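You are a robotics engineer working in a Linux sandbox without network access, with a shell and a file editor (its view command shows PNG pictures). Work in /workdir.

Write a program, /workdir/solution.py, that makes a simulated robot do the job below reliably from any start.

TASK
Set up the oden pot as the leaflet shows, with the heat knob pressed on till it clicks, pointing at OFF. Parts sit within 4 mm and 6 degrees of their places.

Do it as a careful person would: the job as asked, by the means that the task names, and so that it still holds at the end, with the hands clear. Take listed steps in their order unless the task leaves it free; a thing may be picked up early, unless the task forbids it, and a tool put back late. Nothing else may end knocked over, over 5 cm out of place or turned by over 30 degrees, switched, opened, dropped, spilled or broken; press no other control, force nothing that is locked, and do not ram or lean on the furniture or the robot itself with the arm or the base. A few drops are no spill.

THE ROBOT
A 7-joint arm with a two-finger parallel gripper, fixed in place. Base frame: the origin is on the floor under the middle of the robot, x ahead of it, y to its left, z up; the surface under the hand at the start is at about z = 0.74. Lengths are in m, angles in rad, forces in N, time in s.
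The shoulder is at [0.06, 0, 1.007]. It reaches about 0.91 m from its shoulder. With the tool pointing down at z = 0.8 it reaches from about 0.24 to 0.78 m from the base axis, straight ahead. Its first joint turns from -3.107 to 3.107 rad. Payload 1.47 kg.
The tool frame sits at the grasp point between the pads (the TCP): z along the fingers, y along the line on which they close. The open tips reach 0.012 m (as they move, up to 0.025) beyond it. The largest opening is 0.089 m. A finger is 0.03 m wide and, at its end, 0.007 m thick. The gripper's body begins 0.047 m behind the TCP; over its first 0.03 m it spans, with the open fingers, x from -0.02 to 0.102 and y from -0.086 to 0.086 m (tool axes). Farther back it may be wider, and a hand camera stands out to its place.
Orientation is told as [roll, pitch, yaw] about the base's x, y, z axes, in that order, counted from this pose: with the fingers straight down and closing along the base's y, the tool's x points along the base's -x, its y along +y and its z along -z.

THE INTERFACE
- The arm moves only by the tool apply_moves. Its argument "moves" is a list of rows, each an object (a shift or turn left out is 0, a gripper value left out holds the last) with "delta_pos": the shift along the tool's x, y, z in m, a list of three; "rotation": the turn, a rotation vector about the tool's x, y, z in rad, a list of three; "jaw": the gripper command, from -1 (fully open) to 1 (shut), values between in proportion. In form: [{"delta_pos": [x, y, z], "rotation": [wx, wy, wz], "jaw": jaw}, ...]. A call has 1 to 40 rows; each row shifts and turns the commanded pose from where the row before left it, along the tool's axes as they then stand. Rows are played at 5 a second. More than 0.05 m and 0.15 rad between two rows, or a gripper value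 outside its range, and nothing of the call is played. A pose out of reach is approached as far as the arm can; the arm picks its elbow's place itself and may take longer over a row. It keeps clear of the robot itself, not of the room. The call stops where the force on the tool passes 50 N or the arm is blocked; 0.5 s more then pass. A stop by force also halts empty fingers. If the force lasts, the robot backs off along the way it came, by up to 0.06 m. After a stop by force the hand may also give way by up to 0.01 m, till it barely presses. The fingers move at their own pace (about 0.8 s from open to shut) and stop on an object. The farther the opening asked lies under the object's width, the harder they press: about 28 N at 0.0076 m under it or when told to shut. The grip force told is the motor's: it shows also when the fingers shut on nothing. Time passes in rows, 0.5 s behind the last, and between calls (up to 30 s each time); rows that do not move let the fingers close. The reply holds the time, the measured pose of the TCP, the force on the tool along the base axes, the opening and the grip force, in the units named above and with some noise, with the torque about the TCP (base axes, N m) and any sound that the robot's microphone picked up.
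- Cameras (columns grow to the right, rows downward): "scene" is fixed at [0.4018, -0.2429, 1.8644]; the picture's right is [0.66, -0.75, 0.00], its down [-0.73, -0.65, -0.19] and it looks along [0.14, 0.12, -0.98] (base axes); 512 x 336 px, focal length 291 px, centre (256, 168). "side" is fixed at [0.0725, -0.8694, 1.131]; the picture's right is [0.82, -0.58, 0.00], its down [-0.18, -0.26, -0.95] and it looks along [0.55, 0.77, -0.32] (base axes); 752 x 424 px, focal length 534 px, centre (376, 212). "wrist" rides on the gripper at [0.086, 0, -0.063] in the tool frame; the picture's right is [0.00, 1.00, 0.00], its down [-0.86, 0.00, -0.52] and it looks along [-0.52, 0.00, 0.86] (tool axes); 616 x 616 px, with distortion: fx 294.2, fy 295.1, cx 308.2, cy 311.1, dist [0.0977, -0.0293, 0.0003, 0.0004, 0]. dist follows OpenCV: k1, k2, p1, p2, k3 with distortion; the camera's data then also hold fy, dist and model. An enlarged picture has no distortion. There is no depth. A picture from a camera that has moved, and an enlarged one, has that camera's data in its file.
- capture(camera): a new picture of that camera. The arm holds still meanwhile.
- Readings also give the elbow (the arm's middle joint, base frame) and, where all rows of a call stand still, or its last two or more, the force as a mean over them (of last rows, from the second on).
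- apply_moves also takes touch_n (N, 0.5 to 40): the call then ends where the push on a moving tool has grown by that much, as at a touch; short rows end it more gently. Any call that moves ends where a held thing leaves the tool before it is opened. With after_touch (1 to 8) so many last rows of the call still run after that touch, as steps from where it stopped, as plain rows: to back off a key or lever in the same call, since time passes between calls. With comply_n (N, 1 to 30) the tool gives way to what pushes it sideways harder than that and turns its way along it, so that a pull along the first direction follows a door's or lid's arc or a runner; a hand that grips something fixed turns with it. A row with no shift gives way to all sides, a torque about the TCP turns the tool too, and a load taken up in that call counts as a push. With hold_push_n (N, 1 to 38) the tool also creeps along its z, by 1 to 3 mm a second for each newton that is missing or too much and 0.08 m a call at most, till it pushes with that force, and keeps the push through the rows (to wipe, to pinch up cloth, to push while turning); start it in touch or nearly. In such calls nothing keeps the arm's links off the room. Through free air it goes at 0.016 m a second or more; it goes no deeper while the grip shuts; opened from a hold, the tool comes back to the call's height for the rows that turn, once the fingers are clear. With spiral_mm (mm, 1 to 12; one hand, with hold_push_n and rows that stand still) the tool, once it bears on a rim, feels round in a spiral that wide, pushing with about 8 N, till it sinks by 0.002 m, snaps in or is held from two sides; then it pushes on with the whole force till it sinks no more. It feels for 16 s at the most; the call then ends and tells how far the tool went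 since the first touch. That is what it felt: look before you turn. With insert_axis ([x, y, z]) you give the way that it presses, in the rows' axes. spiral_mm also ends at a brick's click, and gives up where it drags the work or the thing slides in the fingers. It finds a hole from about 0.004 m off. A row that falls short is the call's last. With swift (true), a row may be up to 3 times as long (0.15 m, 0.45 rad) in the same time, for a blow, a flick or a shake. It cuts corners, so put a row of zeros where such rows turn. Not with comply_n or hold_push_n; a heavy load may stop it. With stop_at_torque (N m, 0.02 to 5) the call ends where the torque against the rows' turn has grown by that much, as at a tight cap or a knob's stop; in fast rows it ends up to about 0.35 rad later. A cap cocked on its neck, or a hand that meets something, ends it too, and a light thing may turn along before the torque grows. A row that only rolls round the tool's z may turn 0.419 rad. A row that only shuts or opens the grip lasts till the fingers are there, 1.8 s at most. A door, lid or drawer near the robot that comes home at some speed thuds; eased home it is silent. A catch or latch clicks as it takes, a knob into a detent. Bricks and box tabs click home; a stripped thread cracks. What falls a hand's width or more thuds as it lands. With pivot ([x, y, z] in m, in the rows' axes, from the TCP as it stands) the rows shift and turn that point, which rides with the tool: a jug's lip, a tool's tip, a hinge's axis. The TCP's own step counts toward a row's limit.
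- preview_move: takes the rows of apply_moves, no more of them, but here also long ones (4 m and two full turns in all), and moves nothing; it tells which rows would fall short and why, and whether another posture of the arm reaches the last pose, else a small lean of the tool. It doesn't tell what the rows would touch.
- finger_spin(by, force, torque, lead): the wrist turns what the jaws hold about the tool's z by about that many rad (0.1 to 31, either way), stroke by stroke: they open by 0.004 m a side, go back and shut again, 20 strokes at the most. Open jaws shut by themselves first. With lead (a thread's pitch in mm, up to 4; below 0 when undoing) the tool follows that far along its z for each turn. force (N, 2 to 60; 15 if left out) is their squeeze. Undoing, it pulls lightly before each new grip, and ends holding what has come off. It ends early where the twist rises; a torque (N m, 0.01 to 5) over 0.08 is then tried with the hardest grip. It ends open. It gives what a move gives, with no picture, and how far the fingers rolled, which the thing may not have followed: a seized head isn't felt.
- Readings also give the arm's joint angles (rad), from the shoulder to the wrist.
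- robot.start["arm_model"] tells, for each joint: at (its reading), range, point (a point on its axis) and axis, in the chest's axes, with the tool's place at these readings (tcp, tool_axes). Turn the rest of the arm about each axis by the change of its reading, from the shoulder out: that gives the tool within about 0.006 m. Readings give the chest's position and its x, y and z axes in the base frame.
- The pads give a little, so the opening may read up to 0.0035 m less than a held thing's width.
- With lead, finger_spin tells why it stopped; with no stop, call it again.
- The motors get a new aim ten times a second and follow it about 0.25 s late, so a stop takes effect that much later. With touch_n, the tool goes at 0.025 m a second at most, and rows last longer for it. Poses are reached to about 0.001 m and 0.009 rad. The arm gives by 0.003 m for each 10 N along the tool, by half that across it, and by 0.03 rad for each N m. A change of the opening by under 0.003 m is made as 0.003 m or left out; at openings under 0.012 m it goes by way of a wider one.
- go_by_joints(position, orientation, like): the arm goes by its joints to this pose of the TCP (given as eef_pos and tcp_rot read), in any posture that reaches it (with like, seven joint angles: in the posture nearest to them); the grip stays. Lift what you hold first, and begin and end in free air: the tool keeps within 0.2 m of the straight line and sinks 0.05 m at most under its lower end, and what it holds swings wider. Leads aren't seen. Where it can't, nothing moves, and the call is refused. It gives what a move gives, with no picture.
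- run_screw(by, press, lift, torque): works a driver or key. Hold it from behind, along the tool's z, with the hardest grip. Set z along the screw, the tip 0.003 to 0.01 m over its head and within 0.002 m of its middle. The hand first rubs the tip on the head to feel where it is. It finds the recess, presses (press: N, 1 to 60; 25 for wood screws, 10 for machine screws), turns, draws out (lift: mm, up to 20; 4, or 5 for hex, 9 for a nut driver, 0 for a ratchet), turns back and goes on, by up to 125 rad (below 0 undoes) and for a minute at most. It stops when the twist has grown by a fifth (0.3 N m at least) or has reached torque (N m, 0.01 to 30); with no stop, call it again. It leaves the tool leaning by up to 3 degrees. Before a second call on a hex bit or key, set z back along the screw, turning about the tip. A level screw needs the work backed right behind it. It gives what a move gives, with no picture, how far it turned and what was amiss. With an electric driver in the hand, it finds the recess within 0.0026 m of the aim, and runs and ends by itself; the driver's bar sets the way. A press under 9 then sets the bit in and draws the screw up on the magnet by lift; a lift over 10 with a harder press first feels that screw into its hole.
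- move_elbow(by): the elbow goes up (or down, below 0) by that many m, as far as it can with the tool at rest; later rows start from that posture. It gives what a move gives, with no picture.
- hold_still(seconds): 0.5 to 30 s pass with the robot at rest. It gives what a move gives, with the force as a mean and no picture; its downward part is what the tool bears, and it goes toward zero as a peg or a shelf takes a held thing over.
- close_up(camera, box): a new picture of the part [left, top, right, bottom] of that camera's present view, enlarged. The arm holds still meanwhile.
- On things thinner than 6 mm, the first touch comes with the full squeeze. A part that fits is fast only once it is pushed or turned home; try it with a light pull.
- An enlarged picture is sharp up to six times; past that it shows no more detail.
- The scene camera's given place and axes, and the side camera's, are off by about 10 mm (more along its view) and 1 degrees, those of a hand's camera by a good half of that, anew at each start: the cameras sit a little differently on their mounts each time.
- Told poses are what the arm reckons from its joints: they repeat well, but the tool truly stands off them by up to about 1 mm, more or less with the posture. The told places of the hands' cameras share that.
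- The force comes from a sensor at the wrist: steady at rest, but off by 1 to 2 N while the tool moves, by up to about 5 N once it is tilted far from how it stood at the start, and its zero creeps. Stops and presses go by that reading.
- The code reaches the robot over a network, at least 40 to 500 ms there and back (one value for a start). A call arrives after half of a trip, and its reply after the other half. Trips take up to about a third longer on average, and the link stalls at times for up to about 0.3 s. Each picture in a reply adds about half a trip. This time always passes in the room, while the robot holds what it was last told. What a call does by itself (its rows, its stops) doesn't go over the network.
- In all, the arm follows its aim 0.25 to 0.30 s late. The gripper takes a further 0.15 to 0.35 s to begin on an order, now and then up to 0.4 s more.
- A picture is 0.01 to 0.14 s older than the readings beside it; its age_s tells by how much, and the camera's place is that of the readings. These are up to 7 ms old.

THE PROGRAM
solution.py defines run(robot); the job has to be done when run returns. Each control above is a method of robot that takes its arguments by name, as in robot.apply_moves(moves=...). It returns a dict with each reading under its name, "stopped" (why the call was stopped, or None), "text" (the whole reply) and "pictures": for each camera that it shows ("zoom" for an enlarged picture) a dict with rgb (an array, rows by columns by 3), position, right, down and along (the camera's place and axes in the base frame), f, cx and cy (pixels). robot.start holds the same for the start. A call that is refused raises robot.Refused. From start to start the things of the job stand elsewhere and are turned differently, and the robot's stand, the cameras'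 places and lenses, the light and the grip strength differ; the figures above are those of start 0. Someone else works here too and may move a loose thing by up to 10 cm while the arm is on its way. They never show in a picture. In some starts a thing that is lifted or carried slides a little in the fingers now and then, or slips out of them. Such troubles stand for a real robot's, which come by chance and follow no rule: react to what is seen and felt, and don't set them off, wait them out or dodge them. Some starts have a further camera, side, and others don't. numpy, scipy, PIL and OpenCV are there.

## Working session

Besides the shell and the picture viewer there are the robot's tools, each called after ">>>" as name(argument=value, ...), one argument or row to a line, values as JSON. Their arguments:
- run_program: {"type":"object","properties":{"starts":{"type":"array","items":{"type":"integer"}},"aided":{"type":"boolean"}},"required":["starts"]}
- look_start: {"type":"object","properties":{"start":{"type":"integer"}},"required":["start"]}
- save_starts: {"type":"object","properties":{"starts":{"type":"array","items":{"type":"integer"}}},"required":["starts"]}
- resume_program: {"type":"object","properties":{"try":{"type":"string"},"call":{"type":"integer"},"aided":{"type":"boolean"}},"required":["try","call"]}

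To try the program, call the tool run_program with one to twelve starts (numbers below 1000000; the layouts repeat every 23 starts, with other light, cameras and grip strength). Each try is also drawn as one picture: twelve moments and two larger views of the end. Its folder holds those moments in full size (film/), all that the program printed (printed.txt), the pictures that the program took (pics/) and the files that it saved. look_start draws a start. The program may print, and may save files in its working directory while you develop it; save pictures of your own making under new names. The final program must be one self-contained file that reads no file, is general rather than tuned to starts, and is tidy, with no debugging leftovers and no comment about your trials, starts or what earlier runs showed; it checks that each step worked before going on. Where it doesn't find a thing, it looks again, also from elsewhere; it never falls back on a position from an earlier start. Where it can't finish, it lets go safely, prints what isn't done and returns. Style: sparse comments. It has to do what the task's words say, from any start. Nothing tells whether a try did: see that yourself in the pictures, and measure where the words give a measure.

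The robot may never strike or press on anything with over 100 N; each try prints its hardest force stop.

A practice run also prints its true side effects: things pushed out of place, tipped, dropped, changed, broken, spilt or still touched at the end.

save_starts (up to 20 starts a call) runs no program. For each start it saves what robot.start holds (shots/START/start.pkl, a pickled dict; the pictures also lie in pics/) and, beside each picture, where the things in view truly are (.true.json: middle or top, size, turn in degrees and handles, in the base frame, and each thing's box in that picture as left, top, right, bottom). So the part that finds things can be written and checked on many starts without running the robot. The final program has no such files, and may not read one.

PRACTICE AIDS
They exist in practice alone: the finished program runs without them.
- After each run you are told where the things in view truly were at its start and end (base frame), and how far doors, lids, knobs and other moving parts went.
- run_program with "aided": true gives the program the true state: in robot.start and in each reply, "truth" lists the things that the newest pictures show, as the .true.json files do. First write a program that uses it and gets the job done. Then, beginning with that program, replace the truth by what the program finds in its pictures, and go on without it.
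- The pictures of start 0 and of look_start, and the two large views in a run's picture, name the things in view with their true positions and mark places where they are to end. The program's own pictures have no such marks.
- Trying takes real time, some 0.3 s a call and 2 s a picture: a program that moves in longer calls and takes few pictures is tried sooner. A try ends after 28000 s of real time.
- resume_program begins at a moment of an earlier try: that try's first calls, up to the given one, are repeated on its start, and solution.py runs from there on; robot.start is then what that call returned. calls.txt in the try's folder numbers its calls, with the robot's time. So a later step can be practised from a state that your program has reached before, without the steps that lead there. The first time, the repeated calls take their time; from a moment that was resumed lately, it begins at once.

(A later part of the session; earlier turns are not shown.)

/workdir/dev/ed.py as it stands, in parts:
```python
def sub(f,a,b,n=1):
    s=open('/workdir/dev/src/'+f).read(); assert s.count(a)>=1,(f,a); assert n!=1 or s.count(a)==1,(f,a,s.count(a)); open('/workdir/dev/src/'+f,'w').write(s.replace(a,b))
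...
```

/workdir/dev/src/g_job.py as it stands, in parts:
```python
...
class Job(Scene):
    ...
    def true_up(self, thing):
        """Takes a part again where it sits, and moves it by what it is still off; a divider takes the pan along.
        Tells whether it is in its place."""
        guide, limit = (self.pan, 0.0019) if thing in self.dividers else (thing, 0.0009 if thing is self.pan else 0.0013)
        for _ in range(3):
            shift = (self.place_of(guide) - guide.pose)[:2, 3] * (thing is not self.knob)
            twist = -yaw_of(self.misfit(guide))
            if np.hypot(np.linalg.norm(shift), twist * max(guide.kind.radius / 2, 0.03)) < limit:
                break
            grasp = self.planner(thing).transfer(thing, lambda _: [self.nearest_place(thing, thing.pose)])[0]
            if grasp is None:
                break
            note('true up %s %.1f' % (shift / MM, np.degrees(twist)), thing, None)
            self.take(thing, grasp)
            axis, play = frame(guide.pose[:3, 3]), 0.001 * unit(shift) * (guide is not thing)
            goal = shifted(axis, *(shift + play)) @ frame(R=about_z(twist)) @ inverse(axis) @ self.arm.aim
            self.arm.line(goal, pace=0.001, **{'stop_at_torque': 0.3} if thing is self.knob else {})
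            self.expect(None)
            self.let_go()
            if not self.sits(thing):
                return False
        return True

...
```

>>> run_program(
  starts=[261,262,263],
  aided=true,
)

```text
start 261: the program ran to its end; ended at 482 s after 353 calls; force stops 0; side effects: none; picture: runs/035_start261/film.png
truly, at the start (base frame, m): oden heater middle [0.531, -0.038, 0.781], turned -160.0 degrees; inner pan middle [0.455, 0.245, 0.775], turned 8.0 degrees; long divider middle [0.737, 0.214, 0.778], turned -90.0 degrees; short divider middle [0.665, 0.214, 0.778], turned -90.0 degrees; short divider middle [0.701, 0.214, 0.778], turned -90.0 degrees; tofu basket middle [0.591, -0.469, 0.768], turned -146.0 degrees; pierced lid middle [0.534, -0.33, 0.758], turned 112.0 degrees; plain lid middle [0.808, -0.394, 0.758], turned 100.0 degrees; sake warmer middle [0.696, -0.228, 0.802], turned 6.0 degrees; mustard pot middle [0.699, -0.531, 0.767], turned -82.0 degrees; heat knob middle [0.349, -0.397, 0.75], turned 73.0 degrees
truly, at the end (base frame, m): oden heater middle [0.531, -0.038, 0.781], turned -160.0 degrees; inner pan middle [0.561, -0.027, 0.799], turned 20.0 degrees; long divider middle [0.561, -0.027, 0.796], turned -160.0 degrees; short divider middle [0.595, -0.014, 0.796], turned 110.0 degrees; short divider middle [0.527, -0.039, 0.796], turned 110.0 degrees; tofu basket middle [0.591, -0.469, 0.768], turned -146.0 degrees; pierced lid middle [0.534, -0.33, 0.758], turned 112.0 degrees; plain lid middle [0.808, -0.394, 0.758], turned 100.0 degrees; sake warmer middle [0.696, -0.228, 0.802], turned 6.0 degrees; mustard pot middle [0.699, -0.531, 0.767], turned -82.0 degrees; heat knob middle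 [0.349, -0.397, 0.75], turned 73.0 degrees; divider stand middle [0.699, 0.214, 0.752], turned -90.0 degrees; leaflet middle [0.959, 0.019, 0.873], turned -76.0 degrees
real 441 cpu 62 calls 353 MB 381

start 262: the program ran to its end; ended at 433 s after 301 calls; force stops 0; side effects: none; picture: runs/035_start262/film.png
truly, at the start (base frame, m): oden heater middle [0.428, 0.055, 0.781], turned 172.0 degrees; inner pan middle [0.397, 0.31, 0.775], turned 168.0 degrees; long divider middle [0.715, 0.244, 0.778], turned -81.0 degrees; short divider middle [0.644, 0.233, 0.778], turned -81.0 degrees; short divider middle [0.679, 0.238, 0.778], turned -81.0 degrees; tofu basket middle [0.789, -0.384, 0.768], turned -58.0 degrees; pierced lid middle [0.435, -0.229, 0.758], turned -174.0 degrees; plain lid middle [0.664, -0.174, 0.758], turned -167.0 degrees; sake warmer middle [0.675, 0.015, 0.802], turned 104.0 degrees; mustard pot middle [0.669, -0.528, 0.767], turned -157.0 degrees; heat knob middle [0.436, -0.423, 0.75], turned -141.0 degrees; divider stand middle [0.677, 0.238, 0.752], turned -81.0 degrees
truly, at the end (base frame, m): oden heater middle [0.428, 0.055, 0.781], turned 172.0 degrees; inner pan middle [0.461, 0.052, 0.799], turned 172.0 degrees; long divider middle [0.461, 0.051, 0.796], turned 172.0 degrees; short divider middle [0.497, 0.047, 0.796], turned -98.0 degrees; short divider middle [0.426, 0.056, 0.796], turned -98.0 degrees; tofu basket middle [0.789, -0.384, 0.768], turned -58.0 degrees; pierced lid middle [0.435, -0.229, 0.758], turned -174.0 degrees; plain lid middle [0.664, -0.174, 0.758], turned -167.0 degrees; sake warmer middle [0.675, 0.015, 0.802], turned 104.0 degrees; mustard pot middle [0.669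, -0.528, 0.767], turned -157.0 degrees; heat knob middle [0.436, -0.423, 0.75], turned -141.0 degrees
real 371 cpu 51 calls 301 MB 453

start 263: the program ran to its end; ended at 466 s after 281 calls; force stops 0; side effects: none; picture: runs/035_start263/film.png
truly, at the start (base frame, m): oden heater middle [0.507, -0.098, 0.781], turned -87.0 degrees; inner pan middle [0.492, 0.233, 0.775], turned -143.0 degrees; long divider middle [0.751, 0.211, 0.778], turned -76.0 degrees; short divider middle [0.681, 0.194, 0.778], turned -76.0 degrees; short divider middle [0.716, 0.202, 0.778], turned -76.0 degrees; tofu basket middle [0.368, -0.536, 0.768], turned 144.0 degrees; pierced lid middle [0.392, -0.354, 0.758], turned -109.0 degrees; plain lid middle [0.717, -0.382, 0.758], turned -84.0 degrees; sake warmer middle [0.747, 0.023, 0.802], turned 86.0 degrees; mustard pot middle [0.559, -0.472, 0.767], turned -23.0 degrees; heat knob middle [0.494, -0.558, 0.75], turned 171.0 degrees
truly, at the end (base frame, m): oden heater middle [0.507, -0.098, 0.781], turned -87.0 degrees; inner pan middle [0.506, -0.067, 0.799], turned 93.0 degrees; long divider middle [0.506, -0.067, 0.796], turned 93.0 degrees; short divider middle [0.503, -0.031, 0.796], turned -177.0 degrees; short divider middle [0.508, -0.102, 0.796], turned -177.0 degrees; tofu basket middle [0.368, -0.536, 0.768], turned 144.0 degrees; pierced lid middle [0.392, -0.354, 0.758], turned -109.0 degrees; plain lid middle [0.717, -0.382, 0.758], turned -84.0 degrees; sake warmer middle [0.747, 0.023, 0.802], turned 86.0 degrees; mustard pot middle [0.559, -0.472, 0.767], turned -23.0 degrees; heat knob middle [0.494, -0.558, 0.75], turned 171.0 degrees; divider stand middle [0.715, 0.202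, 0.752], turned -76.0 degrees; leaflet middle [0.924, -0.079, 0.873], turned -95.0 degrees
real 396 cpu 49 calls 281 MB 385
```

```bash
cd /workdir/dev; python t41.py 035; for r in ../runs/035*; do echo $r; grep -E "true up|rival|TROUBLE|forced|spiral|measure free|<<<|!!" $r/dev.txt | sed 's/  */ /g' | cut -c1-130 | head -40; done 2>&1 | head -120
```

```text
035_start261 in -0.3 +1.6 | lo -0.3 +1.5 | lo -1.2 +1.9 | lo -1.2 +1.9 | sh -1.2 +1.8 | sh +1.9 +1.8 | sh +1.3 -0.0 | sh +0.7 +1.3 | sh +1.0 +2.1 | sh +1.0 +2.2 | sh -1.0 -0.3
      end inn -1.0 -0.4 | lon -1.0 -0.4 | sho- -1.1 -1.3 | sho+ -1.1 -0.4
035_start262 in -1.5 +1.6 | in -1.4 +0.6 | in -1.2 -0.4 | lo -1.2 -0.4 | lo +1.7 +0.0 | lo -0.3 -0.2 | sh -0.3 -0.2 | sh +1.9 -1.0 | sh -0.3 -0.2 | sh -0.1 -1.2 | sh -2.1 -1.5
      end inn -2.1 -1.5 | lon -2.2 -0.5 | sho- -2.2 -1.4 | sho+ -3.1 -0.7
035_start263 in -0.0 +0.4 | lo -0.0 +0.4 | lo +2.0 +0.3 | lo +0.9 -0.7 | sh +0.9 -0.7 | sh -2.1 -0.5 | sh -1.1 -0.7 | sh +1.1 +2.3 | sh +1.1 +2.3 | sh -0.0 +0.4
      end inn -0.0 +0.5 | lon -0.0 +0.5 | sho- +0.1 -0.8 | sho+ -1.2 +0.8
../runs/035_start261
46/19 inner pan: rival s1.06 q0.69 moved [-0.3 0.5 -0. ] err [ 0.2 -0.3 0. ] y-0.4 t0/0
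115/33 long divider: forced shove
134/42 long divider: measure free s1.84 q0.80 moved [ 1.3 -1. 2.1] err [ 0.4 -0.7 1.6] y0.4 t2/0
134/42 long divider: true up [-1.93 0.7 ] 0.0
188/56 short divider: rival s0.46 q0.69 moved [-0. 0.8 0. ] err [ 0.5 -0.5 -0.5] y-0.5 t0/0
195/56 short divider: forced shove
200/59 short divider: true up [1.43 1.94] 0.1
275/78 short divider: measure free s1.87 q0.69 moved [-0.3 0.4 -5.2] err [-0.3 0.2 -0.5] y-0.0 t0/0
287/79 short divider: forced shove
292/82 short divider: true up [0.53 2.33] 0.1
296/83 short divider: rival s0.52 q0.68 moved [-1.4 3. 0. ] err [-0.8 3.4 -0.5] y-0.3 t0/0 <<<
320/92 short divider: measure free s1.63 q0.64 moved [ 0.1 -0.2 -0.3] err [-0.4 0.3 -0.5] y-0.2 t0/0
320/92 short divider: true up [0.94 2.24] -0.0
339/96 short divider: check free 0.41 s0.00 q0.35 moved [-0. -5.7 -0.1] err [-0.4 -4.9 -0.5] y-0.3 t0/0 <<<
352/102 short divider: measure free s1.61 q0.66 moved [ 0.2 -0.9 -0.1] err [-0.2 -0.1 -0.5] y0.2 t0/0
../runs/035_start262
75/25 inner pan: true up [-0.43 1.89] -0.1
94/29 inner pan: true up [-0.63 1.22] 0.4
158/43 long divider: forced shove
163/46 long divider: true up [ 2.28 -0.62] 0.0
167/47 long divider: rival s0.58 q0.74 moved [-6.7 1.7 0. ] err [-6.1 1.4 -0.5] y0.4 t0/0 <<<
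226/60 short divider: forced shove
232/63 short divider: true up [ 2.16 -0.86] 0.1
295/77 short divider: forced shove
../runs/035_start263
110/31 long divider: forced shove
115/34 long divider: true up [-0.47 2.03] -0.2
175/48 short divider: forced shove
203/57 oden heater: pot s0.00 q0.82 moved [-0.4 -2.2 0. ] err [-0.2 -3.1 0. ] y-0.7 t0/0 <<<
226/61 short divider: forced shove
232/64 short divider: true up [-1.69 1.19] -0.2
249/68 short divider: true up [-1.8 1.72] -0.2
280/78 short divider: measure free s2.00 q0.87 moved [0.1 0.2 0.4] err [-0.1 -0.3 0.2] y-0.2 t0/0
```

```bash
cd /workdir/dev; python - <<'E'
from ed import *
sub('g_job.py',"(self.pan, 0.0019)","(self.pan, 0.0017)")
E
sh build.sh; cp -r src src_036; df -h /workdir | tail -1; du -sh ../runs
```

```text
/dev/vda        252G  5.4G   76G   7% /
3.9G	../runs
```

>>> run_program(
  starts=[264,265,266,267,268,269,270,271,272,273,274,275],
  aided=true,
)

```text
start 264: the program ran to its end; ended at 957 s after 533 calls; force stops 0; side effects: none; picture: runs/036_start264/film.png
truly, at the start (base frame, m): oden heater middle [0.496, -0.081, 0.781], turned -170.0 degrees; inner pan middle [0.475, 0.184, 0.775], turned -17.0 degrees; long divider middle [0.728, 0.191, 0.778], turned -100.0 degrees; short divider middle [0.657, 0.204, 0.778], turned -100.0 degrees; short divider middle [0.692, 0.197, 0.778], turned -100.0 degrees; tofu basket middle [0.756, -0.242, 0.768], turned 16.0 degrees; pierced lid middle [0.501, -0.358, 0.758], turned -29.0 degrees; plain lid middle [0.734, -0.467, 0.758], turned -6.0 degrees; sake warmer middle [0.333, -0.259, 0.802], turned 150.0 degrees; mustard pot middle [0.483, -0.577, 0.767], turned 101.0 degrees; heat knob middle [0.434, -0.507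, 0.75], turned 149.0 degrees; divider stand middle [0.69, 0.198, 0.752], turned -100.0 degrees
truly, at the end (base frame, m): oden heater middle [0.496, -0.081, 0.781], turned -170.0 degrees; inner pan middle [0.527, -0.075, 0.799], turned 11.0 degrees; long divider middle [0.527, -0.075, 0.796], turned -169.0 degrees; short divider middle [0.562, -0.069, 0.796], turned 101.0 degrees; short divider middle [0.492, -0.082, 0.796], turned 100.0 degrees; tofu basket middle [0.448, -0.049, 0.796], turned 10.0 degrees; pierced lid middle [0.582, -0.065, 0.847], turned -169.0 degrees; plain lid middle [0.472, -0.085, 0.847], turned 10.0 degrees; sake warmer middle [0.605, -0.101, 0.83], turned -168.0 degrees; mustard pot middle [0.386, -0.143, 0.837], turned 162.0 degrees; heat knob middle [0.371, -0.057, 0.821], turned -170.0 degrees
real 958 cpu 88 calls 533 MB 388; 292/75 tofu basket: TROUBLE it slipped out of the fingers; 352/90 pierced lid: TROUBLE it slipped out of the fingers

start 265: the program ran to its end; ended at 680 s after 433 calls; force stops 0; side effects: none; picture: runs/036_start265/film.png
truly, at the start (base frame, m): oden heater middle [0.474, -0.054, 0.781], turned 26.0 degrees; inner pan middle [0.491, 0.268, 0.775], turned -89.0 degrees; long divider middle [0.75, 0.211, 0.778], turned -113.0 degrees; short divider middle [0.683, 0.239, 0.778], turned -113.0 degrees; short divider middle [0.716, 0.225, 0.778], turned -113.0 degrees; tofu basket middle [0.806, -0.438, 0.768], turned -36.0 degrees; pierced lid middle [0.385, -0.33, 0.758], turned -57.0 degrees; plain lid middle [0.65, -0.348, 0.758], turned -1.0 degrees; sake warmer middle [0.703, -0.115, 0.802], turned -106.0 degrees; mustard pot middle [0.769, -0.261, 0.767], turned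 149.0 degrees; heat knob middle [0.474, -0.475, 0.75], turned -150.0 degrees
truly, at the end (base frame, m): oden heater middle [0.474, -0.054, 0.781], turned 26.0 degrees; inner pan middle [0.446, -0.068, 0.799], turned -154.0 degrees; long divider middle [0.446, -0.069, 0.796], turned -154.0 degrees; short divider middle [0.413, -0.084, 0.796], turned 116.0 degrees; short divider middle [0.478, -0.053, 0.796], turned 116.0 degrees; tofu basket middle [0.529, -0.071, 0.796], turned 26.0 degrees; pierced lid middle [0.396, -0.092, 0.847], turned 26.0 degrees; plain lid middle [0.496, -0.044, 0.847], turned 26.0 degrees; sake warmer middle [0.365, -0.064, 0.83], turned -97.0 degrees; mustard pot middle [0.563, 0.035, 0.837], turned -171.0 degrees; heat knob middle [0.6, -0.043, 0.821], turned 25.0 degrees
real 715 cpu 61 calls 433 MB 381

start 266: the program ran to its end; ended at 575 s after 403 calls; force stops 0; side effects: none; picture: runs/036_start266/film.png
truly, at the start (base frame, m): oden heater middle [0.505, -0.01, 0.781], turned -92.0 degrees; inner pan middle [0.477, 0.35, 0.775], turned -141.0 degrees; long divider middle [0.763, 0.177, 0.778], turned -98.0 degrees; short divider middle [0.691, 0.188, 0.778], turned -98.0 degrees; short divider middle [0.727, 0.182, 0.778], turned -98.0 degrees; tofu basket middle [0.551, -0.249, 0.768], turned 127.0 degrees; pierced lid middle [0.353, -0.374, 0.758], turned 143.0 degrees; plain lid middle [0.709, -0.307, 0.758], turned -107.0 degrees; sake warmer middle [0.705, -0.046, 0.802], turned -65.0 degrees; mustard pot middle [0.537, -0.447, 0.767], turned 28.0 degrees; heat knob middle [0.615, -0.52, 0.75], turned 57.0 degrees
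truly, at the end (base frame, m): oden heater middle [0.505, -0.01, 0.781], turned -92.0 degrees; inner pan middle [0.506, 0.021, 0.799], turned -92.0 degrees; long divider middle [0.506, 0.021, 0.796], turned -92.0 degrees; short divider middle [0.508, 0.058, 0.796], turned 178.0 degrees; short divider middle [0.505, -0.015, 0.796], turned 178.0 degrees; tofu basket middle [0.466, -0.049, 0.796], turned 88.0 degrees; pierced lid middle [0.508, 0.077, 0.847], turned -92.0 degrees; plain lid middle [0.505, -0.034, 0.847], turned -92.0 degrees; sake warmer middle [0.547, 0.092, 0.83], turned -37.0 degrees; mustard pot middle [0.545, -0.131, 0.837], turned -7.0 degrees; heat knob middle [0.457, -0.127, 0.821], turned -92.0 degrees; divider stand middle [0.726, 0.182, 0.752], turned -98.0 degrees
real 611 cpu 62 calls 403 MB 386

start 267: the program ran to its end; ended at 613 s after 419 calls; force stops 0; side effects: none; picture: runs/036_start267/film.png
truly, at the start (base frame, m): oden heater middle [0.467, 0.07, 0.781], turned -178.0 degrees; inner pan middle [0.413, 0.362, 0.775], turned 112.0 degrees; long divider middle [0.655, 0.315, 0.778], turned -98.0 degrees; short divider middle [0.584, 0.326, 0.778], turned -98.0 degrees; short divider middle [0.619, 0.32, 0.778], turned -98.0 degrees; tofu basket middle [0.448, -0.344, 0.768], turned 117.0 degrees; pierced lid middle [0.444, -0.17, 0.758], turned 69.0 degrees; plain lid middle [0.731, -0.194, 0.758], turned -90.0 degrees; sake warmer middle [0.75, 0.218, 0.802], turned -98.0 degrees; mustard pot middle [0.69, -0.37, 0.767], turned 140.0 degrees; heat knob middle [0.561, -0.326, 0.75], turned 57.0 degrees
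truly, at the end (base frame, m): oden heater middle [0.467, 0.07, 0.781], turned -178.0 degrees; inner pan middle [0.498, 0.071, 0.799], turned 2.0 degrees; long divider middle [0.498, 0.071, 0.796], turned -178.0 degrees; short divider middle [0.533, 0.072, 0.796], turned -88.0 degrees; short divider middle [0.462, 0.069, 0.796], turned -88.0 degrees; tofu basket middle [0.425, 0.108, 0.796], turned -178.0 degrees; pierced lid middle [0.554, 0.073, 0.847], turned -178.0 degrees; plain lid middle [0.443, 0.069, 0.847], turned 2.0 degrees; sake warmer middle [0.572, 0.034, 0.83], turned -121.0 degrees; mustard pot middle [0.35, 0.024, 0.837], turned 168.0 degrees; heat knob middle [0.347, 0.112, 0.821], turned -178.0 degrees; divider stand middle [0.617, 0.321, 0.752], turned -98.0 degrees
real 685 cpu 62 calls 419 MB 381

start 268: the program ran to its end; ended at 913 s after 495 calls; force stops 0; side effects: none; picture: runs/036_start268/film.png
truly, at the start (base frame, m): oden heater middle [0.459, 0.102, 0.781], turned 161.0 degrees; inner pan middle [0.383, 0.415, 0.775], turned -68.0 degrees; long divider middle [0.627, 0.417, 0.778], turned -92.0 degrees; short divider middle [0.555, 0.419, 0.778], turned -92.0 degrees; short divider middle [0.591, 0.418, 0.778], turned -92.0 degrees; tofu basket middle [0.669, -0.372, 0.768], turned 164.0 degrees; pierced lid middle [0.456, -0.166, 0.758], turned 38.0 degrees; plain lid middle [0.67, -0.209, 0.758], turned 2.0 degrees; sake warmer middle [0.798, -0.167, 0.802], turned 72.0 degrees; mustard pot middle [0.758, -0.385, 0.767], turned 1.0 degrees; heat knob middle [0.482, -0.332, 0.75], turned -165.0 degrees; leaflet middle [0.83, 0.133, 0.873], turned -88.0 degrees
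truly, at the end (base frame, m): oden heater middle [0.459, 0.102, 0.781], turned 161.0 degrees; inner pan middle [0.487, 0.094, 0.799], turned 161.0 degrees; long divider middle [0.487, 0.094, 0.796], turned 161.0 degrees; short divider middle [0.521, 0.082, 0.796], turned -109.0 degrees; short divider middle [0.453, 0.106, 0.796], turned -109.0 degrees; tofu basket middle [0.432, 0.156, 0.796], turned 161.0 degrees; pierced lid middle [0.541, 0.076, 0.847], turned 161.0 degrees; plain lid middle [0.436, 0.111, 0.847], turned -19.0 degrees; sake warmer middle [0.543, 0.033, 0.83], turned 94.0 degrees; mustard pot middle [0.334, 0.102, 0.837], turned 41.0 degrees; heat knob middle [0.362, 0.184, 0.821], turned 161.0 degrees
real 875 cpu 70 calls 495 MB 453; 461/119 mustard pot: TROUBLE it has been moved

start 269: the program ran to its end; ended at 621 s after 426 calls; force stops 0; side effects: none; picture: runs/036_start269/film.png
truly, at the start (base frame, m): oden heater middle [0.487, -0.079, 0.781], turned 20.0 degrees; inner pan middle [0.465, 0.318, 0.775], turned -175.0 degrees; long divider middle [0.766, 0.186, 0.778], turned -83.0 degrees; short divider middle [0.695, 0.177, 0.778], turned -83.0 degrees; short divider middle [0.731, 0.181, 0.778], turned -83.0 degrees; tofu basket middle [0.452, -0.464, 0.768], turned 55.0 degrees; pierced lid middle [0.412, -0.33, 0.758], turned -91.0 degrees; plain lid middle [0.652, -0.347, 0.758], turned 88.0 degrees; sake warmer middle [0.715, -0.226, 0.802], turned 167.0 degrees; mustard pot middle [0.802, -0.349, 0.767], turned 56.0 degrees; heat knob middle [0.556, -0.446, 0.75], turned -148.0 degrees; divider stand middle [0.729, 0.181, 0.752], turned -83.0 degrees
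truly, at the end (base frame, m): oden heater middle [0.488, -0.079, 0.781], turned 20.0 degrees; inner pan middle [0.459, -0.091, 0.799], turned -160.0 degrees; long divider middle [0.459, -0.092, 0.796], turned -160.0 degrees; short divider middle [0.424, -0.104, 0.796], turned 110.0 degrees; short divider middle [0.492, -0.079, 0.796], turned 110.0 degrees; tofu basket middle [0.54, -0.103, 0.796], turned -160.0 degrees; pierced lid middle [0.406, -0.11, 0.847], turned 20.0 degrees; plain lid middle [0.511, -0.071, 0.847], turned -160.0 degrees; sake warmer middle [0.377, -0.079, 0.83], turned -170.0 degrees; mustard pot middle [0.586, 0.001, 0.837], turned 86.0 degrees; heat knob middle [0.615, -0.081, 0.821], turned 20.0 degrees
real 666 cpu 63 calls 426 MB 386

start 270: the program ran to its end; ended at 724 s after 434 calls; force stops 0; side effects: none; picture: runs/036_start270/film.png
truly, at the start (base frame, m): oden heater middle [0.539, 0.024, 0.781], turned -170.0 degrees; inner pan middle [0.407, 0.355, 0.775], turned 79.0 degrees; long divider middle [0.725, 0.29, 0.778], turned -75.0 degrees; short divider middle [0.656, 0.271, 0.778], turned -75.0 degrees; short divider middle [0.691, 0.28, 0.778], turned -75.0 degrees; tofu basket middle [0.678, -0.506, 0.768], turned -157.0 degrees; pierced lid middle [0.341, -0.259, 0.758], turned 96.0 degrees; plain lid middle [0.656, -0.281, 0.758], turned 9.0 degrees; sake warmer middle [0.709, -0.141, 0.802], turned -81.0 degrees; mustard pot middle [0.509, -0.429, 0.767], turned 141.0 degrees; heat knob middle [0.327, -0.384, 0.75], turned 75.0 degrees
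truly, at the end (base frame, m): oden heater middle [0.539, 0.024, 0.781], turned -170.0 degrees; inner pan middle [0.571, 0.03, 0.799], turned 10.0 degrees; long divider middle [0.571, 0.03, 0.796], turned -170.0 degrees; short divider middle [0.606, 0.036, 0.796], turned 101.0 degrees; short divider middle [0.535, 0.023, 0.796], turned 100.0 degrees; tofu basket middle [0.493, 0.056, 0.796], turned -170.0 degrees; pierced lid middle [0.626, 0.04, 0.847], turned -169.0 degrees; plain lid middle [0.516, 0.02, 0.847], turned 10.0 degrees; sake warmer middle [0.648, 0.004, 0.83], turned -82.0 degrees; mustard pot middle [0.43, -0.038, 0.837], turned -157.0 degrees; heat knob middle [0.414, 0.047, 0.821], turned -170.0 degrees
real 744 cpu 66 calls 434 MB 395; 42/17 heat knob: TROUBLE it has been moved

start 271: the program ran to its end; ended at 982 s after 639 calls; force stops 0; side effects: none; picture: runs/036_start271/film.png
truly, at the start (base frame, m): oden heater middle [0.521, -0.135, 0.781], turned -89.0 degrees; inner pan middle [0.381, 0.223, 0.775], turned -137.0 degrees; long divider middle [0.755, 0.029, 0.778], turned -108.0 degrees; short divider middle [0.686, 0.051, 0.778], turned -108.0 degrees; short divider middle [0.72, 0.04, 0.778], turned -108.0 degrees; tofu basket middle [0.564, -0.647, 0.768], turned 52.0 degrees; pierced lid middle [0.39, -0.418, 0.758], turned 39.0 degrees; plain lid middle [0.78, -0.437, 0.758], turned -78.0 degrees; sake warmer middle [0.695, -0.199, 0.802], turned 127.0 degrees; mustard pot middle [0.648, -0.576, 0.767], turned -176.0 degrees; heat knob middle [0.531, -0.494, 0.75], turned 17.0 degrees
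truly, at the end (base frame, m): oden heater middle [0.521, -0.135, 0.781], turned -89.0 degrees; inner pan middle [0.521, -0.103, 0.799], turned 90.0 degrees; long divider middle [0.521, -0.104, 0.796], turned 90.0 degrees; short divider middle [0.521, -0.068, 0.796], turned -180.0 degrees; short divider middle [0.521, -0.14, 0.796], turned -180.0 degrees; tofu basket middle [0.482, -0.177, 0.796], turned -90.0 degrees; pierced lid middle [0.521, -0.049, 0.847], turned -89.0 degrees; plain lid middle [0.521, -0.159, 0.847], turned -89.0 degrees; sake warmer middle [0.561, -0.031, 0.83], turned 147.0 degrees; mustard pot middle [0.563, -0.254, 0.837], turned 135.0 degrees; heat knob middle [0.477, -0.254, 0.821], turned -90.0 degrees; divider stand middle [0.718, 0.041, 0.752], turned -108.0 degrees
real 962 cpu 104 calls 639 MB 379; 142/40 long divider: TROUBLE it slipped out of the fingers; 210/57 long divider: TROUBLE it slipped out of the fingers; 400/102 tofu basket: TROUBLE it slipped out of the fingers

start 272: the program ran to its end; ended at 781 s after 486 calls; force stops 0; side effects: none; picture: runs/036_start272/film.png
truly, at the start (base frame, m): oden heater middle [0.422, 0.094, 0.781], turned -140.0 degrees; inner pan middle [0.416, 0.428, 0.775], turned -126.0 degrees; long divider middle [0.742, 0.23, 0.778], turned -111.0 degrees; short divider middle [0.675, 0.256, 0.778], turned -111.0 degrees; short divider middle [0.709, 0.243, 0.778], turned -111.0 degrees; tofu basket middle [0.678, -0.044, 0.768], turned 157.0 degrees; pierced lid middle [0.439, -0.264, 0.758], turned -42.0 degrees; plain lid middle [0.636, -0.213, 0.758], turned 10.0 degrees; sake warmer middle [0.683, 0.068, 0.802], turned -161.0 degrees; mustard pot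 middle [0.758, -0.37, 0.767], turned -97.0 degrees; heat knob middle [0.625, -0.369, 0.75], turned 20.0 degrees; divider stand middle [0.707, 0.244, 0.752], turned -111.0 degrees
truly, at the end (base frame, m): oden heater middle [0.422, 0.094, 0.781], turned -140.0 degrees; inner pan middle [0.446, 0.114, 0.799], turned -140.0 degrees; long divider middle [0.446, 0.114, 0.796], turned -140.0 degrees; short divider middle [0.475, 0.137, 0.796], turned 130.0 degrees; short divider middle [0.419, 0.091, 0.796], turned 130.0 degrees; tofu basket middle [0.366, 0.099, 0.796], turned -140.0 degrees; pierced lid middle [0.49, 0.149, 0.847], turned -141.0 degrees; plain lid middle [0.403, 0.078, 0.847], turned 40.0 degrees; sake warmer middle [0.528, 0.129, 0.83], turned -150.0 degrees; mustard pot middle [0.357, -0.015, 0.837], turned 162.0 degrees; heat knob middle [0.302, 0.053, 0.821], turned -140.0 degrees
real 787 cpu 80 calls 486 MB 372; 307/82 pierced lid: TROUBLE it slipped out of the fingers

start 273: the program ran to its end; ended at 1622 s after 846 calls; force stops 0; side effects: none; picture: runs/036_start273/film.png
truly, at the start (base frame, m): oden heater middle [0.482, -0.109, 0.781], turned -92.0 degrees; inner pan middle [0.35, 0.195, 0.775], turned -96.0 degrees; long divider middle [0.66, 0.206, 0.778], turned -125.0 degrees; short divider middle [0.601, 0.247, 0.778], turned -125.0 degrees; short divider middle [0.631, 0.227, 0.778], turned -125.0 degrees; tofu basket middle [0.558, -0.5, 0.768], turned -59.0 degrees; pierced lid middle [0.403, -0.401, 0.758], turned -2.0 degrees; plain lid middle [0.702, -0.388, 0.758], turned -95.0 degrees; sake warmer middle [0.757, -0.145, 0.802], turned 67.0 degrees; mustard pot middle [0.665,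 -0.542, 0.767], turned 109.0 degrees; heat knob middle [0.357, -0.544, 0.75], turned -22.0 degrees; divider stand middle [0.629, 0.228, 0.752], turned -125.0 degrees
truly, at the end (base frame, m): oden heater middle [0.483, -0.11, 0.781], turned -91.0 degrees; inner pan middle [0.486, -0.079, 0.799], turned 89.0 degrees; long divider middle [0.486, -0.079, 0.796], turned 89.0 degrees; short divider middle [0.488, -0.042, 0.796], turned 179.0 degrees; short divider middle [0.485, -0.114, 0.796], turned 178.0 degrees; tofu basket middle [0.445, -0.15, 0.796], turned -91.0 degrees; pierced lid middle [0.489, -0.021, 0.847], turned -91.0 degrees; plain lid middle [0.483, -0.135, 0.847], turned -91.0 degrees; sake warmer middle [0.528, -0.007, 0.83], turned 67.0 degrees; mustard pot middle [0.523, -0.23, 0.837], turned 85.0 degrees; heat knob middle [0.435, -0.228, 0.821], turned -92.0 degrees
real 1549 cpu 89 calls 846 MB 373; 48/19 heat knob: TROUBLE it has been moved; 189/40 inner pan: TROUBLE it does not go in; 432/55 inner pan: TROUBLE it does not go in

start 274: the program ran to its end; ended at 723 s after 477 calls; force stops 0; side effects: none; picture: runs/036_start274/film.png
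truly, at the start (base frame, m): oden heater middle [0.512, -0.111, 0.781], turned -87.0 degrees; inner pan middle [0.5, 0.187, 0.775], turned -88.0 degrees; long divider middle [0.734, 0.14, 0.778], turned -116.0 degrees; short divider middle [0.669, 0.172, 0.778], turned -116.0 degrees; short divider middle [0.702, 0.156, 0.778], turned -116.0 degrees; tofu basket middle [0.687, -0.558, 0.768], turned 131.0 degrees; pierced lid middle [0.396, -0.4, 0.758], turned -64.0 degrees; plain lid middle [0.62, -0.408, 0.758], turned 0.0 degrees; sake warmer middle [0.736, -0.158, 0.802], turned -24.0 degrees; mustard pot middle [0.741, -0.47, 0.767], turned -150.0 degrees; heat knob middle [0.5, -0.56, 0.75], turned -115.0 degrees; divider stand middle [0.7, 0.157, 0.752], turned -116.0 degrees
truly, at the end (base frame, m): oden heater middle [0.512, -0.111, 0.781], turned -87.0 degrees; inner pan middle [0.511, -0.079, 0.799], turned 93.0 degrees; long divider middle [0.511, -0.079, 0.796], turned 93.0 degrees; short divider middle [0.509, -0.043, 0.796], turned -177.0 degrees; short divider middle [0.513, -0.116, 0.796], turned -177.0 degrees; tofu basket middle [0.476, -0.154, 0.796], turned 94.0 degrees; pierced lid middle [0.508, -0.024, 0.847], turned -87.0 degrees; plain lid middle [0.514, -0.136, 0.847], turned -87.0 degrees; sake warmer middle [0.546, -0.005, 0.83], turned -16.0 degrees; mustard pot middle [0.562, -0.227, 0.837], turned -176.0 degrees; heat knob middle [0.474, -0.232, 0.821], turned -86.0 degrees
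real 773 cpu 76 calls 477 MB 373

start 275: the program ran to its end; ended at 777 s after 432 calls; force stops 0; side effects: none; picture: runs/036_start275/film.png
truly, at the start (base frame, m): oden heater middle [0.517, -0.07, 0.781], turned 84.0 degrees; inner pan middle [0.404, 0.228, 0.775], turned -5.0 degrees; long divider middle [0.678, 0.221, 0.778], turned -88.0 degrees; short divider middle [0.606, 0.218, 0.778], turned -88.0 degrees; short divider middle [0.642, 0.22, 0.778], turned -88.0 degrees; tofu basket middle [0.601, -0.506, 0.768], turned 57.0 degrees; pierced lid middle [0.524, -0.342, 0.758], turned 9.0 degrees; plain lid middle [0.735, -0.31, 0.758], turned 84.0 degrees; sake warmer middle [0.718, -0.056, 0.802], turned 148.0 degrees; mustard pot middle [0.745, -0.501, 0.767], turned -86.0 degrees; heat knob middle [0.472, -0.471, 0.75], turned 154.0 degrees
truly, at the end (base frame, m): oden heater middle [0.517, -0.07, 0.781], turned 84.0 degrees; inner pan middle [0.515, -0.102, 0.799], turned -96.0 degrees; long divider middle [0.515, -0.103, 0.796], turned 84.0 degrees; short divider middle [0.511, -0.138, 0.796], turned 174.0 degrees; short divider middle [0.519, -0.067, 0.796], turned 174.0 degrees; tofu basket middle [0.561, -0.033, 0.796], turned -96.0 degrees; pierced lid middle [0.509, -0.158, 0.847], turned 84.0 degrees; plain lid middle [0.52, -0.045, 0.847], turned -96.0 degrees; sake warmer middle [0.468, -0.17, 0.83], turned 136.0 degrees; mustard pot middle [0.488, 0.053, 0.837], turned 48.0 degrees; heat knob middle [0.574, 0.043, 0.821], turned 85.0 degrees
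real 770 cpu 64 calls 432 MB 382
```

```bash
cd /workdir/dev; python chk.py 036 | grep -v "^    "
```

```text
036_start264 OK worst (1.1, 'short divider') (1.0, 'short divider') snap maxF 25
036_start265 OK worst (1.4, 'short divider') (1.0, 'heat knob') snap maxF 25
036_start266 OK worst (2.3, 'mustard pot') (0.0, 'tofu basket') snap maxF 25
036_start267 OK worst (1.3, 'plain lid') (0.0, 'tofu basket') snap maxF 36
036_start268 OK worst (3.4, 'tofu basket') (0.0, 'tofu basket') snap maxF 32
036_start269 OK worst (2.4, 'long divider') (0.0, 'tofu basket') snap maxF 23
036_start270 OK worst (2.0, 'plain lid') (1.0, 'short divider') snap maxF 34
036_start271 OK worst (2.5, 'sake warmer') (1.0, 'tofu basket') snap maxF 35
036_start272 OK worst (2.0, 'sake warmer') (1.0, 'pierced lid') snap maxF 25
036_start273 FAIL(10) ['pierced lid d5 z0 y0 t0'] worst (4.8, 'pierced lid') (1.0, 'short divider') snap maxF 40
036_start274 OK worst (1.9, 'mustard pot') (1.0, 'tofu basket') snap maxF 36
036_start275 OK worst (2.6, 'short divider') (1.0, 'heat knob') snap maxF 24
```

```bash
cd /workdir/dev; python t41.py 036_start273 036_start268 036_start275 036_start269; sed 's/  */ /g' ../runs/036_start273/dev.txt | cut -c1-170 | grep -v " lower h" | head -130
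```

```text
036_start268 in -0.6 -0.4 | lo -0.6 -0.6 | sh -0.6 -0.6 | sh -0.6 -0.6 | to -0.6 -0.8 | to -0.6 -0.6 | pi -0.6 -0.6 | pi -0.6 -0.6 | pl +1.9 -1.8 | pl +1.9 -1.6 | sa +1.9 -1.9 | sa +1.9 -1.8 | mu +1.9 -1.6
      end inn +1.9 -1.8 | lon +1.9 -1.8 | sho- +2.1 -1.8 | sho+ +1.8 -1.8 | tof +2.1 -2.5 | pie +1.3 -2.8 | pla -0.6 -0.8 | sak +1.4 -2.2 | mus -1.1 -0.4 | hea -0.2 -0.0
036_start269 in -0.4 -1.3 | lo -0.4 -1.3 | sh -0.4 -1.4 | sh -0.4 -1.4 | to -0.4 -1.3 | pi -0.4 -1.3 | pl -0.4 -1.4 | sa -0.4 -1.3 | mu -0.4 -1.5
      end inn -0.3 -1.5 | lon -0.7 -2.5 | sho- -1.5 -2.0 | sho+ -1.4 -1.3 | tof -0.4 -0.7 | pie -0.3 -1.6 | pla -0.9 -0.2 | sak -0.9 -1.9 | mus +0.2 +0.3 | hea -0.1 +0.3
036_start273 in -2.0 +1.2 | in -1.0 +0.2 | lo -1.0 +0.2 | sh -1.0 +0.2 | sh -1.0 +0.2 | to -1.0 +0.2 | pi -1.0 +0.2 | pl -0.1 +2.3 | pl -0.1 +2.2 | sa -0.1 +2.2 | sa -0.1 +2.2 | mu -0.1 +2.3
      end inn -0.1 +2.2 | lon -0.1 +2.2 | sho- -0.9 +3.2 | sho+ -1.3 +2.1 | tof -0.3 +2.5 | pie -1.8 +3.7 | pla -0.3 +0.7 | sak -0.5 +3.0 | mus -0.1 +1.1 | hea +0.2 +0.1
036_start275 in -1.0 -1.4 | lo -1.0 -1.4 | sh -1.0 -1.3 | sh -1.0 -1.3 | to -1.0 -1.5 | pi -1.0 -1.3 | pl -1.0 -1.4 | sa -1.0 -1.3 | sa -1.0 -1.3 | mu -1.0 -1.2
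      end inn -1.0 -1.3 | lon -2.0 -1.4 | sho- -1.1 -1.0 | sho+ -2.0 -1.7 | tof +0.0 -0.6 | pie -1.1 -1.1 | pla -0.1 -0.4 | sak -0.9 -0.8 | mus +0.4 -0.5 | hea -0.8 -0.1
35/14 oden heater: mount [ -2.5 7.24 6.97 4.81 -7.71 -11.53] s6.00 q0.99 moved [-4.1 4.6 0. ] err [-0.1 0.6 0. ] y0.2 t0/0
35/14 leaflet: find s2.40 q0.71
35/14 inner pan: find s2.07 q0.76 err [0.5 1. 0. ] y0.0 t0/0
35/14 pierced lid: find s2.20 q0.82 err [ 0.6 1.2 -0. ] y-0.2 t0/0
35/14 plain lid: find s2.47 q0.80 err [ 0. 1.4 -0. ] y0.5 t0/0
35/14 divider stand: find rack s2.60 q0.87
35/14 tofu basket: find s1.66 q0.69 err [1.1 1.7 0.5] y-0.3 t0/0
35/14 sake warmer: find s1.34 q0.76 err [0.6 0.7 0.5] y-0.0 t0/0
35/14 mustard pot: find s0.97 q0.87 err [0.8 1.2 0.5] y0.0 t0/0
35/14 heat knob: find s1.55 q0.87 err [ 1. 1.1 -0.4] y0.9 t0/0
40/16 heat knob: measure s1.99 q0.90 moved [-0.7 -0.7 -0. ] err [ 0.2 0.4 -0.4] y-0.3 t0/0
44/18 mustard pot: measure s1.41 q0.93 moved [-0.6 -0.7 -0. ] err [0.2 0.5 0.5] y-0.0 t0/0
44/18 heat knob: error [319.94 -65.93 -71. ] 69.5
44/18 heat knob: final [ 0. 0. nan 4. 34. 55. 0. 0. 0.] [ 0.62 -1.07 0.77 0. -0. 0.79] -> [ 0.44 -0.54 0.84 -0. -0. -0.95]
48/19 heat knob: confirm s0.00 q0.00 moved [ 0. -0. -0.] err [52.3 30.4 -0.4] y-1.3 t0/0 <<<
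48/19 heat knob: rival s0.51 q0.78 moved [-53.1 -30.4 -0. ] err [-0.9 0. -0.4] y3.1 t0/0
48/19 heat knob: TROUBLE it has been moved
54/21 heat knob: measure s1.80 q0.90 moved [0.3 0.5 0. ] err [-0.6 0.5 -0.4] y0.3 t0/0
54/21 heat knob: error [ 351.47 -117.8 -71. ] 71.1
54/21 heat knob: final [ 0. 0. nan 4. 34. 55. 0. 0. 0.] [ 0.62 -1.17 0.77 0. -0. 0.79] -> [ 0.44 -0.54 0.84 -0. -0. -1.08]
58/22 heat knob: confirm s0.00 q0.85 moved [-0.1 -0.2 -0. ] err [-0.7 0.3 -0.4] y0.5 t0/0
66/23 heat knob: hold s0.00 q0.69 moved [-0. -0.1 -0.8] err [-0.2 0.2 -0.8] y-6.5 t0/0 <<<
66/23 oden heater: pot s0.00 q0.93 moved [-0.2 -0.1 -0. ] err [-0.4 0.5 0. ] y0.2 t0/0
70/23 heat knob: lowered h 0.0 spot [0. 0. 0.]
77/25 oden heater: pot s0.00 q0.90 moved [0.2 0.4 0. ] err [-0.2 0.9 0. ] y0.1 t0/0
78/26 heat knob: check free 0.90 s0.00 q0.92 moved [-0.1 -0.3 -0. ] err [-0.2 0.7 -1.4] y-0.7 t0/0
78/26 heat knob: error [ 0.77 -0.1 -0. ] 6.2
78/26 heat knob: true up [0. 0.] -6.2
83/27 heat knob: confirm s0.00 q0.83 moved [-0.5 -0. 0. ] err [-0.7 0.6 -1.4] y-0.7 t0/0
94/29 oden heater: pot s0.00 q0.91 moved [ 0.2 -0. 0. ] err [0. 0.8 0. ] y0.1 t0/0
95/30 heat knob: check free 0.92 s0.00 q0.92 moved [ 0.9 -0.3 0.5] err [-0.3 0.5 -1.4] y0.0 t0/0
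95/30 heat knob: error [ 0.83 -0.33 -0. ] -0.1
101/30 heat knob: press [-2.2 1.57 7.81] [ 0. -0.47 0.6 ]
102/30 heat knob: press [-5.6 2.97 16.21] [ 0. -0.37 0.3 ]
103/30 heat knob: press [-9.2 4.97 25.71] [ 0.1 -0.47 0.1 ]
104/30 heat knob: press [-10.1 5.17 30.51] [ 0. -0.47 -0. ]
 !! 105 apply_moves snap None
105/30 heat knob: press [-11.5 6.47 37.51] [-0.1 -0.37 -0.6 ]
110/32 oden heater: pot s0.00 q0.91 moved [-0.1 0. -0. ] err [-0.1 0.8 0. ] y0.1 t0/0
111/33 heat knob: check free 0.90 s0.00 q0.92 moved [ 0.6 0.8 -0. ] err [ 0.3 0.4 -0.4] y-0.2 t0/0
111/33 heat knob: error [-0.03 0.3 -0. ] -0.3
115/35 inner pan: measure s2.77 q0.90 moved [ 0.2 -0.5 -0. ] err [ 0.8 0.5 -0. ] y0.1 t0/0
115/35 inner pan: error [268.23 141.11 -24. ] -4.0
115/35 inner pan: final [ 0. -78.6 1.57 48. 3. 25. 0. 0. 0. ] [ 0.41 0.47 0.81 -0. -0. 1. ] -> [ 0.35 -0.21 0.84 -0. 0. -1.39]
119/36 inner pan: confirm s0.00 q0.85 moved [-0.4 -0.1 -0.2] err [ 0.3 0.5 -0.2] y0.1 t0/0
129/37 oden heater: pot s0.00 q0.64 moved [-0.7 0. 0. ] err [-0.8 0.8 0. ] y0.1 t0/0
135/37 inner pan: lowered h 56.1 spot [ 20.41 -63.96 -0.36]
136/37 inner pan: spiral [ 7.25 -2. 55.85] 
141/37 inner pan: lowered h 56.2 spot [ 66.08 -45.54 0.24]
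142/37 inner pan: spiral [ 5.7 0.4 55.55] 
147/37 inner pan: lowered h 56.1 spot [ -1.32 -94.66 -0.02]
148/37 inner pan: spiral [-3.4 2.8 58.25] 
153/37 inner pan: lowered h 58.3 spot [ 25.66 -112.68 0.74]
157/38 oden heater: pot s0.00 q0.00 moved [-0. -0. 0.] err [-0.8 0.8 0. ] y0.1 t0/0
162/40 oden heater: pot s0.00 q0.16 moved [ 0.3 0.6 -0. ] err [-0.6 1.5 0. ] y-0.1 t0/0
162/40 oden heater: find pot s0.11 q0.62 moved [100.4 -98.1 -0. ] err [ 99.6 -97.3 0. ] y-104.2 t0/0 <<<
171/40 inner pan: lowered h 65.1 spot [-34.54 -46.33 0.4 ]
172/40 inner pan: spiral [ 5.22 -2.5 62.55] 
177/40 inner pan: lowered h 62.8 spot [-30.4 -88.63 0. ]
178/40 inner pan: spiral [-4.9 -4.3 62.25] 
183/40 inner pan: lowered h 63.2 spot [-62.49 -36.37 0.13]
184/40 inner pan: spiral [ 3. 0.7 61.75] 
189/40 inner pan: lowered h 62.4 spot [-12.68 -63.62 0.04]
189/40 inner pan: TROUBLE it does not go in
 !! 196 apply_moves None stopped in row 5: the held thing left the tool; the commanded pose is now the measured one
setting down: it slipped out of the fingers
209/44 inner pan: find s3.93 q0.87 err [ 0.3 0.4 -0. ] y-0.3 t0/0
209/44 inner pan: find fallen s3.92 q0.87 err [ 0.3 0.4 -0. ] y-0.3 t0/0
213/46 inner pan: measure s2.76 q0.91 moved [ 0.1 -0.1 -0. ] err [ 0.4 0.2 -0. ] y-0.3 t0/0
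213/46 inner pan: error [-319.58 352.12 -24. ] 83.9
218/48 oden heater: pot s0.00 q0.06 moved [ 0.3 -0.6 0. ] err [ 99.9 -97.8 0. ] y-104.2 t0/0 <<<
218/48 inner pan: final [ 0. 78.6 1.57 48. 3. 25. 0. 0. 0. ] [ 0.36 0.73 0.81 -0. -0. 0.45] -> [ 0.59 -0.24 0.84 0. -0. -0.04]
223/49 inner pan: confirm s0.00 q0.78 moved [-0.1 0.2 -0.2] err [ 0.3 0.4 -0.2] y-0.3 t0/0
233/50 oden heater: pot s0.00 q0.00 moved [-0. 0. 0.] err [ 99.6 -97.3 0. ] y-104.2 t0/0 <<<
237/52 oden heater: pot s0.00 q0.03 moved [-0.3 -1.2 -0. ] err [ 99.3 -98.5 0. ] y-104.5 t0/0 <<<
237/52 oden heater: find pot s0.24 q0.72 moved [-118.6 -78.7 0. ] err [ -19. -176. 0.] y164.7 t0/0 <<<
268/52 inner pan: lowered h 60.4 spot [0. 0. 0.]
269/52 inner pan: spiral [ 4.25 1.42 59.35] 
294/52 inner pan: lowered h 57.0 spot [0. 0. 0.]
295/52 inner pan: spiral [-0.6 -8.7 52.65] 
320/52 inner pan: lowered h 49.9 spot [0. 0. 0.]
321/52 inner pan: spiral [-6.5 -9.7 44.75] 
346/52 inner pan: lowered h 44.7 spot [0. 0. 0.]
351/53 oden heater: pot s0.00 q0.10 moved [ 1.5 -0.4 -0. ] err [ -17.5 -176.4 0. ] y165.0 t0/0 <<<
357/55 oden heater: pot s0.00 q0.08 moved [0.6 0.5 0. ] err [ -18.4 -175.5 0. ] y164.7 t0/0 <<<
357/55 oden heater: find pot s0.18 q0.71 moved [-94.6 122.1 0. ] err [-113.5 -53.9 0. ] y59.6 t0/0 <<<
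379/55 inner pan: lowered h 59.4 spot [-68.83 61.96 1.54]
 !! 380 apply_moves None stopped in row 5: it sank and bears again, or is held from two sides; the commanded pose is now the measured one
380/55 inner pan: spiral [-13.68 5.7 46.25] it sank and bears again, or is h
405/55 inner pan: lowered h 35.9 spot [0. 0. 0.]
 !! 406 apply_moves None stopped in row 5: it sank and bears again, or is held from two sides; the commanded pose is now the measured one
406/55 inner pan: spiral [-3.3 -0.5 28.95] it sank and bears again, or is h
420/55 inner pan: lowered h 23.6 spot [ 98.74 -38.73 1.45]
421/55 inner pan: spiral [ 1.9 -3.7 25.25] 
432/55 inner pan: lowered h 25.4 spot [217.29 -63.54 1.21]
432/55 inner pan: TROUBLE it does not go in
444/56 inner pan: lowered h 47.0 spot [110.74 -7.8 -0.02]
460/62 inner pan: measure free s4.05 q0.90 moved [ -7.5 -8.6 -45.8] err [-0.1 -0.2 -0. ] y-0.3 t0/0
460/62 inner pan: error [ 164.33 -319.89 -24. ] -80.9
460/62 inner pan: final [ 0. 78.6 1.57 48. 3. 25. 0. 0. 0. ] [ 0.34 0.79 0.81 0. -0. 0.38] -> [ 0.33 -0.24 0.84 0. 0. -0.32]
464/63 inner pan: confirm s0.00 q0.80 moved [-0.1 -0.3 -0.3] err [-0.1 -0.6 -0.3] y-0.3 t0/0
474/64 oden heater: pot s0.00 q0.00 moved [0.3 0.5 0. ] err [-114.2 -52.4 0. ] y58.6 t0/0 <<<
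479/66 oden heater: pot s0.00 q0.07 moved [-0.4 0.5 -0. ] err [-114.9 -52.4 0. ] y58.7 t0/0 <<<
479/66 oden heater: find pot s1.10 q0.88 moved [115. 53.9 -0. ] err [0.5 1. 0. ] y-0.4 t0/0
485/66 inner pan: lowered h -0.3 spot [0. 0. 0.]
493/68 oden heater: pot s0.00 q0.92 moved [0.1 0. 0. ] err [0.6 1. 0. ] y-0.5 t0/0
494/69 inner pan: check free 0.88 s0.00 q0.89 moved [ 1.6 1.1 -0.8] err [0.4 0.3 0. ] y0.5 t0/0
494/69 inner pan: error [-1.29 0.94 -0. ] -0.1
494/69 inner pan: true up [-0.98 -1.27] 0.1
498/70 inner pan: confirm s0.00 q0.83 moved [-0.2 -0.3 0.1] err [ 0.2 -0.1 0.1] y0.5 t0/0
511/72 oden heater: pot s0.00 q0.91 moved [-0.2 -0.1 0. ] err [0.4 0.9 0. ] y-0.5 t0/0
512/73 inner pan: check free 0.88 s0.00 q0.89 moved [-0.1 0.5 -0.5] err [0.5 0.2 0. ] y-0.4 t0/0
512/73 inner pan: error [-0.33 0.29 -0. ] 0.0
522/77 divider stand: stand s3.76 q0.88 moved [-2.3 -3.8 -0. ] err [-0. 0. -0.] y-0.5 t0/0
522/77 long divider: measure s3.25 q0.81 moved [-2.2 -3.4 -0.7] err [-0. 0.3 -0.8] y-0.4 t4/4
522/77 long divider: error [-289.63 166.54 -18.19] -34.0
522/77 long divider: final [ 0. 0. 1.57 30. 3. 15. 0. 0. 0. ] [0.63 0.33 0.8 0. 0. 0.62] -> [ 0.43 -0.18 0.82 -0. 0. -1.41]
526/78 long divider: confirm s0.00 q0.64 moved [-0.2 -0.9 0. ] err [-0.2 -0.6 -0.7] y-0.5 t4/4
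536/79 oden heater: pot s0.00 q0.00 moved [0. 0. 0.] err [0.4 0.9 0. ] y-0.5 t0/0
536/79 inner pan: refit s0.00 q0.88 moved [-0.6 -0.6 -0. ] err [-0. -0.5 0. ] y-0.4 t0/0
543/79 long divider: lowered h 4.7 spot [-44.74 4.31 0.08]
550/81 oden heater: pot s0.00 q0.91 moved [-0.1 0.2 0. ] err [0.4 1.1 0. ] y-0.5 t0/0
550/81 inner pan: refit s0.00 q0.87 moved [ 0.1 0.7 -0. ] err [ 0. 0.5 -0. ] y0.4 t0/0
551/82 long divider: check free 0.75 s0.00 q0.75 moved [ 0. 1.4 -4.4] err [ 0. 0.8 -0.5] y0.4 t0/0
551/82 long divider: error [ 0.3 1. -0. ] 0.0
559/86 divider stand: stand s4.37 q0.81 moved [ 0. -0.1 -0. ] err [-0. -0.1 -0. ] y-0.5 t0/0
559/86 short divider: measure s3.37 q0.89 moved [-2.5 -3.6 -0.6] err [-0.5 -0. -0.7] y-0.5 t4/4
559/86 short divider: error [-136. -345.91 -18.09] 56.2
559/86 short divider: final [-28. 0. 1.57 30. 3. 15. 0. 0. 0. ] [0.64 0.41 0.8 0. 0. 0.55] -> [ 0.47 -0.25 0.82 -0. 0. 0.22]
564/87 short divider: confirm s0.00 q0.68 moved [ 0.1 -0.5 -0. ] err [-0.4 -0.5 -0.7] y-0.5 t4/4
```

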